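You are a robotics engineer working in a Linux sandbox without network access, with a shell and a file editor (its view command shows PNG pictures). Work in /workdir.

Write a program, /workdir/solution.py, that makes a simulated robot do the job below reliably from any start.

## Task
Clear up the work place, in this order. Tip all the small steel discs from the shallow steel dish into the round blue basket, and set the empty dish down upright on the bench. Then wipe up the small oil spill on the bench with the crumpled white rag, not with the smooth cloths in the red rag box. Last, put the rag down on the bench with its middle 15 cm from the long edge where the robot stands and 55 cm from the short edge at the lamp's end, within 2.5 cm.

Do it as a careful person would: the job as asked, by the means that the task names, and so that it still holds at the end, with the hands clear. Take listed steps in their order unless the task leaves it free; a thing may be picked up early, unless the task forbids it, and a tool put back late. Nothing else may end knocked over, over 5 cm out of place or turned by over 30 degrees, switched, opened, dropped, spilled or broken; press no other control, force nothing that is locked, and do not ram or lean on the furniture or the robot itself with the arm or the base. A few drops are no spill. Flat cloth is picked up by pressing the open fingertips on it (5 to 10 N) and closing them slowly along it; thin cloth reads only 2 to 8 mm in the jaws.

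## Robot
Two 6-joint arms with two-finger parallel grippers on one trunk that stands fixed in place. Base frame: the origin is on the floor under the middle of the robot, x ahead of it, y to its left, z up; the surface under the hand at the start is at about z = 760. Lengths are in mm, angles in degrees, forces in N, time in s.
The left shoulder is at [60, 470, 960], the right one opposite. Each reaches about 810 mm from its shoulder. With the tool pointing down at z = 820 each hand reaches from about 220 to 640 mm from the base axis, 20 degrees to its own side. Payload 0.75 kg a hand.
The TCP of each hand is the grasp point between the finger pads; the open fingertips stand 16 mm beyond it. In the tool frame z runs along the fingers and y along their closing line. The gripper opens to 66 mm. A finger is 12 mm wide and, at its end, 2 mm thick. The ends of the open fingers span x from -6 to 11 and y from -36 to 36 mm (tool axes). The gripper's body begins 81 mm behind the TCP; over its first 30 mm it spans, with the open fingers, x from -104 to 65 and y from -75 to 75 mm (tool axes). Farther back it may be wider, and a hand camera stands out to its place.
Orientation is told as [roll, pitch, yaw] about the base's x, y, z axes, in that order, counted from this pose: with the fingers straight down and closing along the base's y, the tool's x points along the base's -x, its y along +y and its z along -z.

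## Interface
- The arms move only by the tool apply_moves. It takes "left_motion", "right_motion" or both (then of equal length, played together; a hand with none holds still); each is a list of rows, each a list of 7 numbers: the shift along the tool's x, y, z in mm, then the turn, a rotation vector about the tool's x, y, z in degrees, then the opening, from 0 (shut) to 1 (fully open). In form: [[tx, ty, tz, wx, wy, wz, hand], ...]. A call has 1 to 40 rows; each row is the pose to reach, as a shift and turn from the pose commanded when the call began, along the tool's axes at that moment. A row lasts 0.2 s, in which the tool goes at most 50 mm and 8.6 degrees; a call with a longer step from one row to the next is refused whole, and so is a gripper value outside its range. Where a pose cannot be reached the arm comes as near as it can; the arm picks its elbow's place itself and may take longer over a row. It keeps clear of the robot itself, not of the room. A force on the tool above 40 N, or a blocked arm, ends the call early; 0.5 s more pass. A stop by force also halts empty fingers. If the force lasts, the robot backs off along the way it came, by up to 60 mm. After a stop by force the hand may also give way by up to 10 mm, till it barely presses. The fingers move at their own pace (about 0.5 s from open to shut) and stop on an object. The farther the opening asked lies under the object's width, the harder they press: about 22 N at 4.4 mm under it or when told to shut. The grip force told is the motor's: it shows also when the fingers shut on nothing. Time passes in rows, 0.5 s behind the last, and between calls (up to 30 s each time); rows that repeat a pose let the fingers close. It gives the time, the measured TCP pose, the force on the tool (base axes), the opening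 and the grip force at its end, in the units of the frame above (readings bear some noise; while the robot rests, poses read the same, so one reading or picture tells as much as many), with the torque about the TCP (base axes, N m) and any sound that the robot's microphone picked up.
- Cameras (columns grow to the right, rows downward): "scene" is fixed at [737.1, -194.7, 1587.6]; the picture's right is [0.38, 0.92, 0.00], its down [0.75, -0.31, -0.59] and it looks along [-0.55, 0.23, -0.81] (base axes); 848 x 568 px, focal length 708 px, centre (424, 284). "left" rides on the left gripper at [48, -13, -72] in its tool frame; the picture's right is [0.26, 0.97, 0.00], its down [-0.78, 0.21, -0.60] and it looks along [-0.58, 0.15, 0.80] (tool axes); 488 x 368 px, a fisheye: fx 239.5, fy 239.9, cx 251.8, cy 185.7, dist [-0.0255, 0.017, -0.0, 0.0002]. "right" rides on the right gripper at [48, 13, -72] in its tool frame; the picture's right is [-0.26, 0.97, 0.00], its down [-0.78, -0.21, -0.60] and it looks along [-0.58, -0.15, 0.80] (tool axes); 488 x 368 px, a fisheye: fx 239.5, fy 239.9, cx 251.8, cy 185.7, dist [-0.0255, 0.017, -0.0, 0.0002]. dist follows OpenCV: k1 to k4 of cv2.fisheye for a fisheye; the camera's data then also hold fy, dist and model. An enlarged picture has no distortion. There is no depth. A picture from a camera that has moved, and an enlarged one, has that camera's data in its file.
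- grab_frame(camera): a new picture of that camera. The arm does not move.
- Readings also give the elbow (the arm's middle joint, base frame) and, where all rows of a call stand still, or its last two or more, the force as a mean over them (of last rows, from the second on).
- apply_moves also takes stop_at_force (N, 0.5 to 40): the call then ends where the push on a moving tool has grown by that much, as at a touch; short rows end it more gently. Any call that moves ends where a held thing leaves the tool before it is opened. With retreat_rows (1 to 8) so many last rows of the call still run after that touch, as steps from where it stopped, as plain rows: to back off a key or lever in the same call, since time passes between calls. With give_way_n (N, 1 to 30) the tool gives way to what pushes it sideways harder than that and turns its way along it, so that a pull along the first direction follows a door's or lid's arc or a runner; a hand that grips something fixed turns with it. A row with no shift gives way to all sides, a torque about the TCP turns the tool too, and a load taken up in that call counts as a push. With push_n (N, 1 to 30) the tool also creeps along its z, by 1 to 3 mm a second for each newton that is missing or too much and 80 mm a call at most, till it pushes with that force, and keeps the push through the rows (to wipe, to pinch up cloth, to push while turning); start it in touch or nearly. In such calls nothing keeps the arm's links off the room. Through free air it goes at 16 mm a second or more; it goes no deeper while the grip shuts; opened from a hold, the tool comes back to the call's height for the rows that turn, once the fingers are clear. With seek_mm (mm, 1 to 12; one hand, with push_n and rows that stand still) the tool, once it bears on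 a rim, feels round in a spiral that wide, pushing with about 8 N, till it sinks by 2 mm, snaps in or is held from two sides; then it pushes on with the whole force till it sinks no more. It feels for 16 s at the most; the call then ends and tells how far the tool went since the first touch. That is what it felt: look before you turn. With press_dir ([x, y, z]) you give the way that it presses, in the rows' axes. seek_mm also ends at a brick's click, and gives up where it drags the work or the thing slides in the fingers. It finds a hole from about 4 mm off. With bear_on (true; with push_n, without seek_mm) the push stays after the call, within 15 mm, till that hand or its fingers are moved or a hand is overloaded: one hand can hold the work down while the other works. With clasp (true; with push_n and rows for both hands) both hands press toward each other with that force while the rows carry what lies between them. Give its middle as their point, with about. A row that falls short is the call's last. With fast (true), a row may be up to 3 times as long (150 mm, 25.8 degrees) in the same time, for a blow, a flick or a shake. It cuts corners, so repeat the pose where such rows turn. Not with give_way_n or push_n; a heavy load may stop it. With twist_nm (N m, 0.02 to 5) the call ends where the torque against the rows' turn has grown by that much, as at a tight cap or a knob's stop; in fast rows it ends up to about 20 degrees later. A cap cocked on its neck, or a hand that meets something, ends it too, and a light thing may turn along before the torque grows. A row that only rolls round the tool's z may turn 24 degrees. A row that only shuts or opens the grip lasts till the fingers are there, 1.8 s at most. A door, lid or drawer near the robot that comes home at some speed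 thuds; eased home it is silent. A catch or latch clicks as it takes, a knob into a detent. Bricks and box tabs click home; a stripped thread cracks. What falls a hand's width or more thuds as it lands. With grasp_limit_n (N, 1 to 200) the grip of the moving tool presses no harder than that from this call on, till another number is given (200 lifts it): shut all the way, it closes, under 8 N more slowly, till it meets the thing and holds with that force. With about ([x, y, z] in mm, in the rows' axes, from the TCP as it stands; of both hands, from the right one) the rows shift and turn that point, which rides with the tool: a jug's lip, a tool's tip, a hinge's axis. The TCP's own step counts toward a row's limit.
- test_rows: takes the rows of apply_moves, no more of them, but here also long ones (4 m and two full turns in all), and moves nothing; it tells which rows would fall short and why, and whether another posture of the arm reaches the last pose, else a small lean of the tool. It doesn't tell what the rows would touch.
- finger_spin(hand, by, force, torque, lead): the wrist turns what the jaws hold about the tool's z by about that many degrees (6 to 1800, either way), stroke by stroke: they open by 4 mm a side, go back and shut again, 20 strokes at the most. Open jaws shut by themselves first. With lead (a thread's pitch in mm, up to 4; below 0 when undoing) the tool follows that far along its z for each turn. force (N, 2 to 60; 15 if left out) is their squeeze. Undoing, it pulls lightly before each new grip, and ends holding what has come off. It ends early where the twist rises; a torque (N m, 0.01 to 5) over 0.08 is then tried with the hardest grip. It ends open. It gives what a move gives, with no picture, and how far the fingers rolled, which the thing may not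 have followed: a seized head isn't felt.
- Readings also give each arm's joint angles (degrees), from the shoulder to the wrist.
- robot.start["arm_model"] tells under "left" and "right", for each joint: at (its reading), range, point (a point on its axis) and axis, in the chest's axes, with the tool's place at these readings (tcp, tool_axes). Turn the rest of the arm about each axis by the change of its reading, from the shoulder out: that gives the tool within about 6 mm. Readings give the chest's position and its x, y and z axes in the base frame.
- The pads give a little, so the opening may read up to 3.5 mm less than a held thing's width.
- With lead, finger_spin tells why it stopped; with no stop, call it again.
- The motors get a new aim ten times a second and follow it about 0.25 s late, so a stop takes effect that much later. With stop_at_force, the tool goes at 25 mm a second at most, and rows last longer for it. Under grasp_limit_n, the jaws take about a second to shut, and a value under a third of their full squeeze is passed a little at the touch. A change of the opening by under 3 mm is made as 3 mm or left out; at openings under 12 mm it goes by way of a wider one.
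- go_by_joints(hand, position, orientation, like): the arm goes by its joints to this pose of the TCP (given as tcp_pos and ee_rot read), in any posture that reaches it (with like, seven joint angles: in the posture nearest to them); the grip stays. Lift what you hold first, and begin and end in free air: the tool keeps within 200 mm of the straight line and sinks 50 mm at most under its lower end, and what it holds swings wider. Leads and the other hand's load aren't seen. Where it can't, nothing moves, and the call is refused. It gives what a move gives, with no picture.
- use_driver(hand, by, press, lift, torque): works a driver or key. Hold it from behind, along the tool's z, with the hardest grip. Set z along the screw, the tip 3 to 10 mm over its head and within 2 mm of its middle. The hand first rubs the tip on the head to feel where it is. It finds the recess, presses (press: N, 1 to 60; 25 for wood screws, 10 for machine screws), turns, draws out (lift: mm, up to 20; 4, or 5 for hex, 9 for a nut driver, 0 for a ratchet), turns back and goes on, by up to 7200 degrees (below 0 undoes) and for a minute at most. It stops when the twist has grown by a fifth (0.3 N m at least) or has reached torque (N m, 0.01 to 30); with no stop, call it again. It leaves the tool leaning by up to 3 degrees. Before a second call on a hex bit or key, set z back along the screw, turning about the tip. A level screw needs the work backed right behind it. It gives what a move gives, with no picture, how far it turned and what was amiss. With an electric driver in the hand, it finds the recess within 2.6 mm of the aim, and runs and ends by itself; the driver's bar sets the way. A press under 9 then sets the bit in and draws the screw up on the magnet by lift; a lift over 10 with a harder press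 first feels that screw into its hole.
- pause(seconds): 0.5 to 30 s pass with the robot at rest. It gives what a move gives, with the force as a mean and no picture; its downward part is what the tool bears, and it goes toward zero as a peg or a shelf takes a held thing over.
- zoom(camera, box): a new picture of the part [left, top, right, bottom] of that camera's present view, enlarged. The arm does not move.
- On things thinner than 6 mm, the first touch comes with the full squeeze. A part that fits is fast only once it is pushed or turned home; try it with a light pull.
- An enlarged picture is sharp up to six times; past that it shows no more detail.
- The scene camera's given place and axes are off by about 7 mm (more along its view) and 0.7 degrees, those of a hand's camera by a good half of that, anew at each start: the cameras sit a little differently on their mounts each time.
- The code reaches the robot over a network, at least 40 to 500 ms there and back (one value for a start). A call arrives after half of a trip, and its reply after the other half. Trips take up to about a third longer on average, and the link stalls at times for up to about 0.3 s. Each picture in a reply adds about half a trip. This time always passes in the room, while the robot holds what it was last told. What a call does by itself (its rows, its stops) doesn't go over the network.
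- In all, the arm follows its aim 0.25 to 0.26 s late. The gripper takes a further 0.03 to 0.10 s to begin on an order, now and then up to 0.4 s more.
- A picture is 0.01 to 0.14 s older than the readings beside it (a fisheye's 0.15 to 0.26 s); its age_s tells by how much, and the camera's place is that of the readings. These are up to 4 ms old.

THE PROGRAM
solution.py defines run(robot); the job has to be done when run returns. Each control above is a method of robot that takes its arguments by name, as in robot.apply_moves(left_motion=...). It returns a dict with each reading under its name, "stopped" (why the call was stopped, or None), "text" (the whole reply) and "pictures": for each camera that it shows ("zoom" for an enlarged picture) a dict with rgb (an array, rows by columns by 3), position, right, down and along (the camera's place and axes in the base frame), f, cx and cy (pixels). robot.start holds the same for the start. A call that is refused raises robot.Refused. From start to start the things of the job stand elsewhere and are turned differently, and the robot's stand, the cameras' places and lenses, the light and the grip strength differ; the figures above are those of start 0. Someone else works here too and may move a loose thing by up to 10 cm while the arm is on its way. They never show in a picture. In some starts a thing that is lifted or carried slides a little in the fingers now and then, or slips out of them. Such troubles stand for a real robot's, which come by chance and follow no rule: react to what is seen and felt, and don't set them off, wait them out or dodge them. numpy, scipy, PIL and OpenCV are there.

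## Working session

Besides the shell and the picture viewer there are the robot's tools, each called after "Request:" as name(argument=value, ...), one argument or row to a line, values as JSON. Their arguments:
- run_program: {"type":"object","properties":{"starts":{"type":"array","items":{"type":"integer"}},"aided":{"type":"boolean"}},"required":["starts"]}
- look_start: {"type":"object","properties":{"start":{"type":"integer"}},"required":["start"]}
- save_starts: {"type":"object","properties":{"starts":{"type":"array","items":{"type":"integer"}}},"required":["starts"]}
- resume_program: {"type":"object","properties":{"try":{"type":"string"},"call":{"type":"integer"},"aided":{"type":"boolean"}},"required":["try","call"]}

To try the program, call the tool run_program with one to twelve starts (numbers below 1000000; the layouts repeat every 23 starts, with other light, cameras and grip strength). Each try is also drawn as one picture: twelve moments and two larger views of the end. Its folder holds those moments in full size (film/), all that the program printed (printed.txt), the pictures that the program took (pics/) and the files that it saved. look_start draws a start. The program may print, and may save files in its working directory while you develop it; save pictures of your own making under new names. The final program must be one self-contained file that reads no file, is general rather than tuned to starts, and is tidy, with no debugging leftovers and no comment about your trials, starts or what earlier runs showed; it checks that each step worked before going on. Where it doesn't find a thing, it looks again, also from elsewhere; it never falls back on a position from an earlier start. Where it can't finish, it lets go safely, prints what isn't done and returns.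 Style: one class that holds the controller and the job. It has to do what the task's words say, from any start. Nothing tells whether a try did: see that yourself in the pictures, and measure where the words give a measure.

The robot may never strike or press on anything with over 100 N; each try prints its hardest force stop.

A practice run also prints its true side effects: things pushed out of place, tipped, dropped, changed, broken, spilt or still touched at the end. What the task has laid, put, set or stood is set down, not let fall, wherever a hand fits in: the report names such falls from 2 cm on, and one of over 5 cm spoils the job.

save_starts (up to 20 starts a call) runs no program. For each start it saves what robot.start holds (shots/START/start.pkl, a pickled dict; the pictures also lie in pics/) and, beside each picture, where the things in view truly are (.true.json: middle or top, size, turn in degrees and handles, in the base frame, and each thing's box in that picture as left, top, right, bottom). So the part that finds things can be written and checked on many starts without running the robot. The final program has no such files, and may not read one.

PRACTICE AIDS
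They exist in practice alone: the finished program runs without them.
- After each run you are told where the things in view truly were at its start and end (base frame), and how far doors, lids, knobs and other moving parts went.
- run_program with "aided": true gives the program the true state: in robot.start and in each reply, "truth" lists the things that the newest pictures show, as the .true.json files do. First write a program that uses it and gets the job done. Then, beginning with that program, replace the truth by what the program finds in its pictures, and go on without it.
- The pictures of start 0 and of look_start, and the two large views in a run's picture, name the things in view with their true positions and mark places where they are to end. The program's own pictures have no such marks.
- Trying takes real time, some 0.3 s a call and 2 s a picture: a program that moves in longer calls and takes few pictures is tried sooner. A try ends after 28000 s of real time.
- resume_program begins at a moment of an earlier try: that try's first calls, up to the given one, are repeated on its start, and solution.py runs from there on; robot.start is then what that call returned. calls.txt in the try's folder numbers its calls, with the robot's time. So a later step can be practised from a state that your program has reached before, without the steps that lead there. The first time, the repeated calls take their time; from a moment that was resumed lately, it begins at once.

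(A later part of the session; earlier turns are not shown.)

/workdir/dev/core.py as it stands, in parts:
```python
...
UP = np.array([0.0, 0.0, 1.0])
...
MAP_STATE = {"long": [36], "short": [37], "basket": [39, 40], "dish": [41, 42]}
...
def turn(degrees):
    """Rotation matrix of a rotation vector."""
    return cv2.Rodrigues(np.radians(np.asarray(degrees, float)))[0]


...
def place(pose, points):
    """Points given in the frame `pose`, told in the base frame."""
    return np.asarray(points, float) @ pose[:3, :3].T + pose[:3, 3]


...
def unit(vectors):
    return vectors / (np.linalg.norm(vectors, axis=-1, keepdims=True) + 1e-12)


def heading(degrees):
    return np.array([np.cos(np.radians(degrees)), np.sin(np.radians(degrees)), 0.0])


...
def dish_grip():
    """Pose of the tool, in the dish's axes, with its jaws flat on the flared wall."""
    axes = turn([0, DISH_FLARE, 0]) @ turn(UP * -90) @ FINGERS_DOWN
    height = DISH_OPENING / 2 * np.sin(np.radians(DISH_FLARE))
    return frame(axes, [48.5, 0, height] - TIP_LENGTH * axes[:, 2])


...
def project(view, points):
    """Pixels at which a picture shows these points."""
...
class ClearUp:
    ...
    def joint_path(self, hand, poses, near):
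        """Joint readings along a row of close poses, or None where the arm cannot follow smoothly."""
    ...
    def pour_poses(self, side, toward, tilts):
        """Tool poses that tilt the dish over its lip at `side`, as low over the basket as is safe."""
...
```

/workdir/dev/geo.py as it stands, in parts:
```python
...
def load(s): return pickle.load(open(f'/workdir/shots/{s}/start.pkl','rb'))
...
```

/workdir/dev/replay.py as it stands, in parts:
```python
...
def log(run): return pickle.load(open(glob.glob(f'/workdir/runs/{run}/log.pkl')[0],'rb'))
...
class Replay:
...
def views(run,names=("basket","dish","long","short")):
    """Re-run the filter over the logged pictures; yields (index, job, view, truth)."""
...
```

```bash
cd /workdir/dev; cat > t_hold.py <<'E'
from replay import *
import glob,os,sys,time
def fit(j,view,rad=((55,23),(44,2))):
    rgb=cv2.GaussianBlur(view.rgb.astype(np.float32),(0,0),1.2)
    gx,gy=cv2.Sobel(rgb,-1,1,0)/8,cv2.Sobel(rgb,-1,0,1)/8
    tool=j.tool('left'); best=[]
    circ=np.array([[r*heading(a)+UP*z for a in range(0,361,5)] for r,z in rad])
    base=place(np.linalg.inv(dish_grip()),circ)
    for out in np.arange(-8,24,1.):
      for swing in range(-30,31,3):
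       for dy in (-2,0,2):
        for tilt in (-3,0,3):
            R=turn([tilt,0,0])@turn([0,swing,0]); p=np.array([0,0,8.])
            pts=place(tool,(base+[0,dy,out]-p)@R.T+p)
            px=project(view,pts); t=unit(np.diff(px,axis=1)); m=(px[:,1:]+px[:,:-1])/2
            c,r=np.floor(m).astype(int).transpose(2,0,1); ok=(r>=0)&(r<368)&(c>=0)&(c<488)
            r=r.clip(0,367); c=c.clip(0,487); ok&=~view.hidden[r,c]
            g=np.linalg.norm(gx[r,c]*t[...,1:]-gy[r,c]*t[...,:1],axis=-1); h=np.linalg.norm(gx[r,c]*t[...,:1]+gy[r,c]*t[...,1:],axis=-1)
            sc=(np.clip(g-2*h,0,10)*ok).sum()/ok.size
            best.append((sc,out,swing,dy,tilt,px))
    return max(best,key=lambda b:b[0])
ims=[]
for run in sys.argv[1:]:
    out=[]
    for i,j,v,tr in views(run):
        if v.hand=='left' and j.reading['left_width']<10 and j.opening['left']<.2 and i<45:
            d=[t for t in tr if 'dish' in t['name']][0]
            c=np.linalg.inv(j.tool('left'))@np.r_[d['centre'],1]
            b=fit(j,v); out.append(f"true {c[2]-34.5:5.1f} fit {b[1]:4.0f} sw {b[2]:3d} dy {b[3]:2d} t {b[4]:2d} sc {b[0]:.1f}")
            im=v.rgb[...,::-1].copy()
            for p in b[5].reshape(-1,2): cv2.circle(im,tuple(p.astype(int)),1,(0,0,255),-1)
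            ims.append(im[:260,40:330])
    print(run,' | '.join(out))
cv2.imwrite('t.png',np.vstack([np.hstack(ims[i:i+6]) for i in range(0,len(ims)//6*6,6)]))
E
time python3 t_hold.py 010_start1 010_start7 010_start8 010_start11 010_start2 010_start13; python3 - <<'E'
import json
for t in json.load(open('/workdir/shots/0/pics/000_left.true.json'))[:4] if True else []: print(t)
E
```

```text
010_start1 true  -4.5 fit   21 sw   6 dy  0 t -3 sc 3.7 | true  -8.0 fit    8 sw   6 dy  2 t  3 sc 3.5 | true  -7.8 fit    8 sw   6 dy  2 t  3 sc 2.9
010_start7 true  -3.3 fit    3 sw   6 dy  2 t  3 sc 3.0 | true  10.4 fit    8 sw   6 dy  2 t -3 sc 3.0 | true   7.8 fit   13 sw   6 dy  2 t  0 sc 3.5
010_start8 true  -1.7 fit    5 sw   0 dy  0 t  3 sc 2.7 | true   4.5 fit   12 sw   0 dy  2 t  3 sc 2.4 | true   5.1 fit    9 sw  -3 dy  0 t  3 sc 2.7
010_start11 true   2.5 fit   23 sw   3 dy  2 t -3 sc 3.1 | true   0.5 fit    2 sw   6 dy  2 t  0 sc 3.1 | true  -0.2 fit   11 sw   6 dy  2 t  3 sc 3.3
010_start2 true  -5.3 fit    4 sw   3 dy  0 t  3 sc 2.4 | true -10.6 fit   -1 sw   9 dy  2 t  0 sc 2.8 | true  -9.9 fit   -2 sw   9 dy  2 t  0 sc 2.7
010_start13 true  -2.2 fit    0 sw  -3 dy  2 t  3 sc 4.1 | true  -4.1 fit    6 sw  -3 dy -2 t  3 sc 3.3 | true  -2.0 fit    6 sw  -3 dy -2 t  3 sc 4.0
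real	0m29.408s
user	0m28.943s
sys	0m0.587s
Traceback (most recent call last):
  File "<stdin>", line 2, in <module>
KeyError: slice(None, 4, None)
```

View /workdir/dev/t.png

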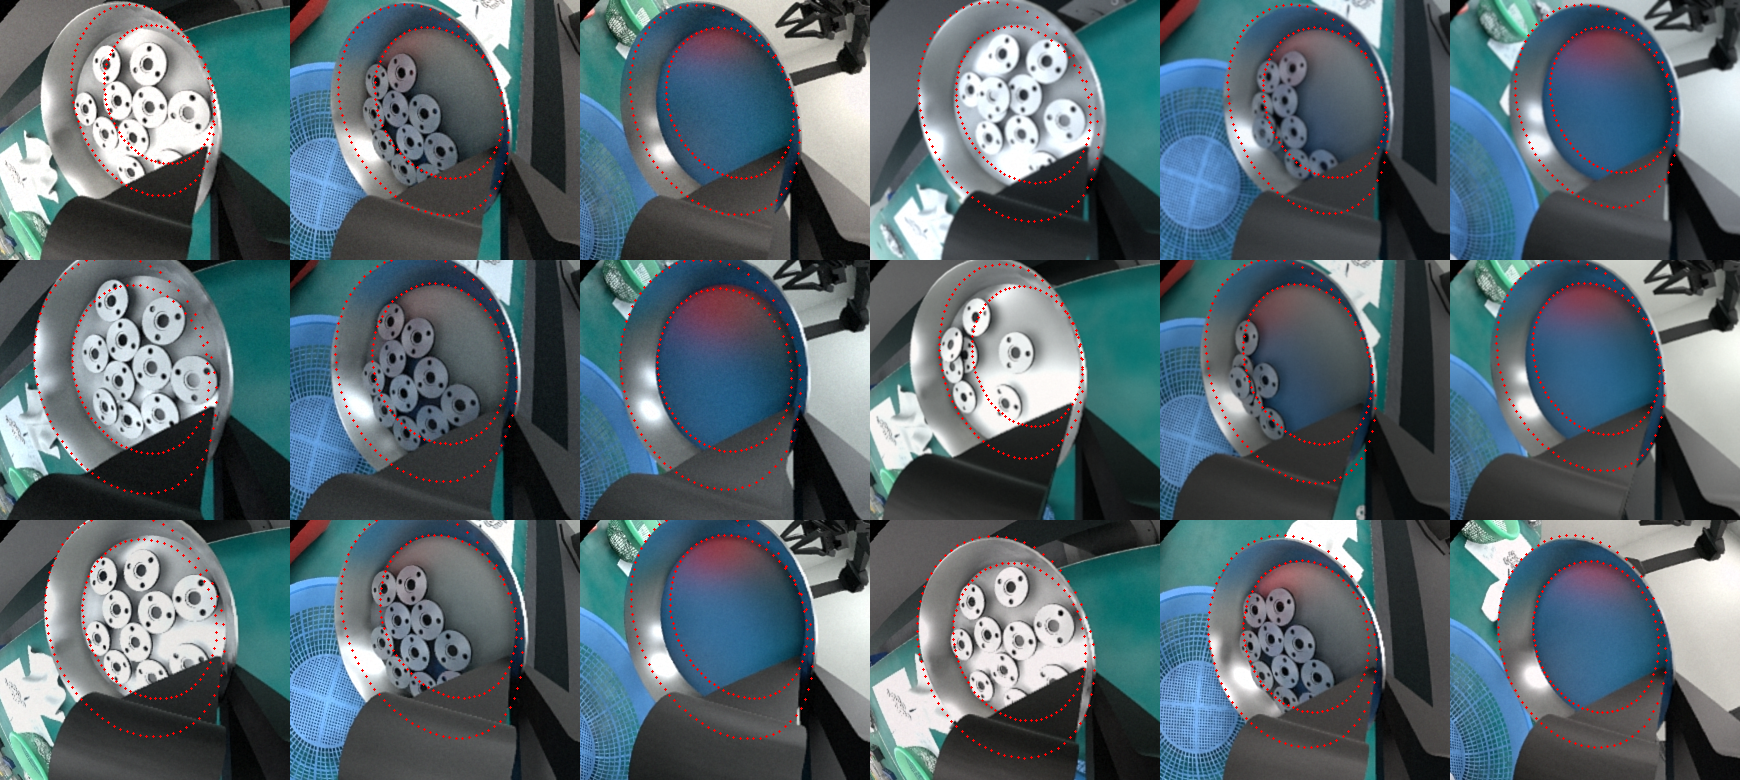

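```bash
cd /workdir/dev; cat > t_pour3.py <<'E'
from replay import *
L=log('010_start1'); j=ClearUp(Replay(L))
print([t for t in L[17]['truth'] if 'disc' in t['name']][:2])
for basket in ((445,40),(545,40),(545,90),(445,90)):
    j.state[MAP_STATE['basket']]=basket; print(basket)
    for side in (-150,-135,-120,-105,-90):
        row=[]
        for toward in (15,25,35,45,55,65,80):
            poses=j.pour_poses(side,toward,range(30,121,5))
            p=j.joint_path('left',poses,None)
            if p is None: row.append(' '*24); continue
            p=np.array(p); lip=55*heading(side)+UP*23
            h=[place(q@np.linalg.inv(dish_grip()),lip)[2]-760 for q in poses[-8:]]
            row.append(f"{toward}: j5 {np.abs(p[:,4]).min():3.0f} dj {np.abs(np.diff(p,axis=0)).max():2.0f} h {max(h):3.0f}".ljust(24))
        print(f"{side:5d}",*row)
E
python3 t_pour3.py
```

```text
[{'name': 'sample disc', 'centre': [285.0, 175.0, 765.0], 'size': [20.0, 20.0, 2.0], 'yaw': 83.0, 'tilt': 0, 'foot_top_z': [764.0, 766.0]}, {'name': 'sample disc', 'centre': [270.0, 190.0, 765.0], 'size': [20.0, 20.0, 2.0], 'yaw': 83.0, 'tilt': 0, 'foot_top_z': [764.0, 766.0]}]
(445, 40)
 -150                                                                            45: j5  63 dj  6 h  89                                                                             
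 -135                                                   35: j5  53 dj  6 h 108   45: j5  52 dj  7 h 108   55: j5  48 dj  8 h 108                                                    
 -120                                                   35: j5  47 dj  6 h 137   45: j5  43 dj  8 h 137   55: j5  39 dj  9 h 137   65: j5  33 dj 12 h 137                           
 -105                          25: j5  53 dj  4 h 163   35: j5  45 dj  6 h 163   45: j5  39 dj  8 h 163   55: j5  33 dj 11 h 163   65: j5  27 dj 14 h 163                           
  -90                          25: j5  57 dj  4 h 183   35: j5  48 dj  5 h 183   45: j5  40 dj  7 h 183   55: j5  31 dj 10 h 183   65: j5  24 dj 15 h 183                           
(545, 40)
 -150                                                                                                                                                                               
 -135                                                                                                     55: j5  62 dj  6 h 108   65: j5  54 dj  7 h 108                           
 -120                                                                                                     55: j5  52 dj  7 h 137   65: j5  45 dj  9 h 137   80: j5  31 dj 14 h 137  
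 -105                                                                            45: j5  51 dj  6 h 163   55: j5  45 dj  8 h 163   65: j5  39 dj  9 h 163   80: j5  25 dj 16 h 163  
  -90                                                                            45: j5  52 dj  6 h 183   55: j5  44 dj  7 h 183   65: j5  36 dj 10 h 183   80: j5  23 dj 17 h 183  
(545, 90)
 -150                                                                                                                                                                               
 -135                                                                                                     55: j5  58 dj  6 h 108   65: j5  53 dj  7 h 108                           
 -120                                                                            45: j5  52 dj  6 h 137   55: j5  48 dj  7 h 137   65: j5  44 dj  8 h 137   80: j5  32 dj 13 h 137  
 -105                                                                            45: j5  49 dj  6 h 163   55: j5  43 dj  8 h 163   65: j5  37 dj  9 h 163   80: j5  26 dj 15 h 163  
  -90                                                                            45: j5  52 dj  5 h 183   55: j5  43 dj  7 h 183   65: j5  35 dj 10 h 183   80: j5  23 dj 16 h 183  
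(445, 90)
 -150                                                   35: j5  59 dj  6 h  89   45: j5  58 dj  6 h  89                                                                             
 -135                                                   35: j5  50 dj  6 h 108   45: j5  48 dj  7 h 108   55: j5  46 dj  8 h 108   65: j5  40 dj 10 h 108                           
 -120                          25: j5  51 dj  5 h 137   35: j5  45 dj  6 h 137   45: j5  41 dj  8 h 137   55: j5  37 dj  9 h 137   65: j5  32 dj 11 h 137                           
 -105                          25: j5  53 dj  5 h 163   35: j5  45 dj  5 h 163   45: j5  38 dj  7 h 163   55: j5  32 dj 11 h 163   65: j5  26 dj 14 h 163                           
  -90                          25: j5  58 dj  5 h 183   35: j5  49 dj  4 h 183   45: j5  40 dj  6 h 183   55: j5  32 dj  9 h 183   65: j5  24 dj 14 h 183                           
```

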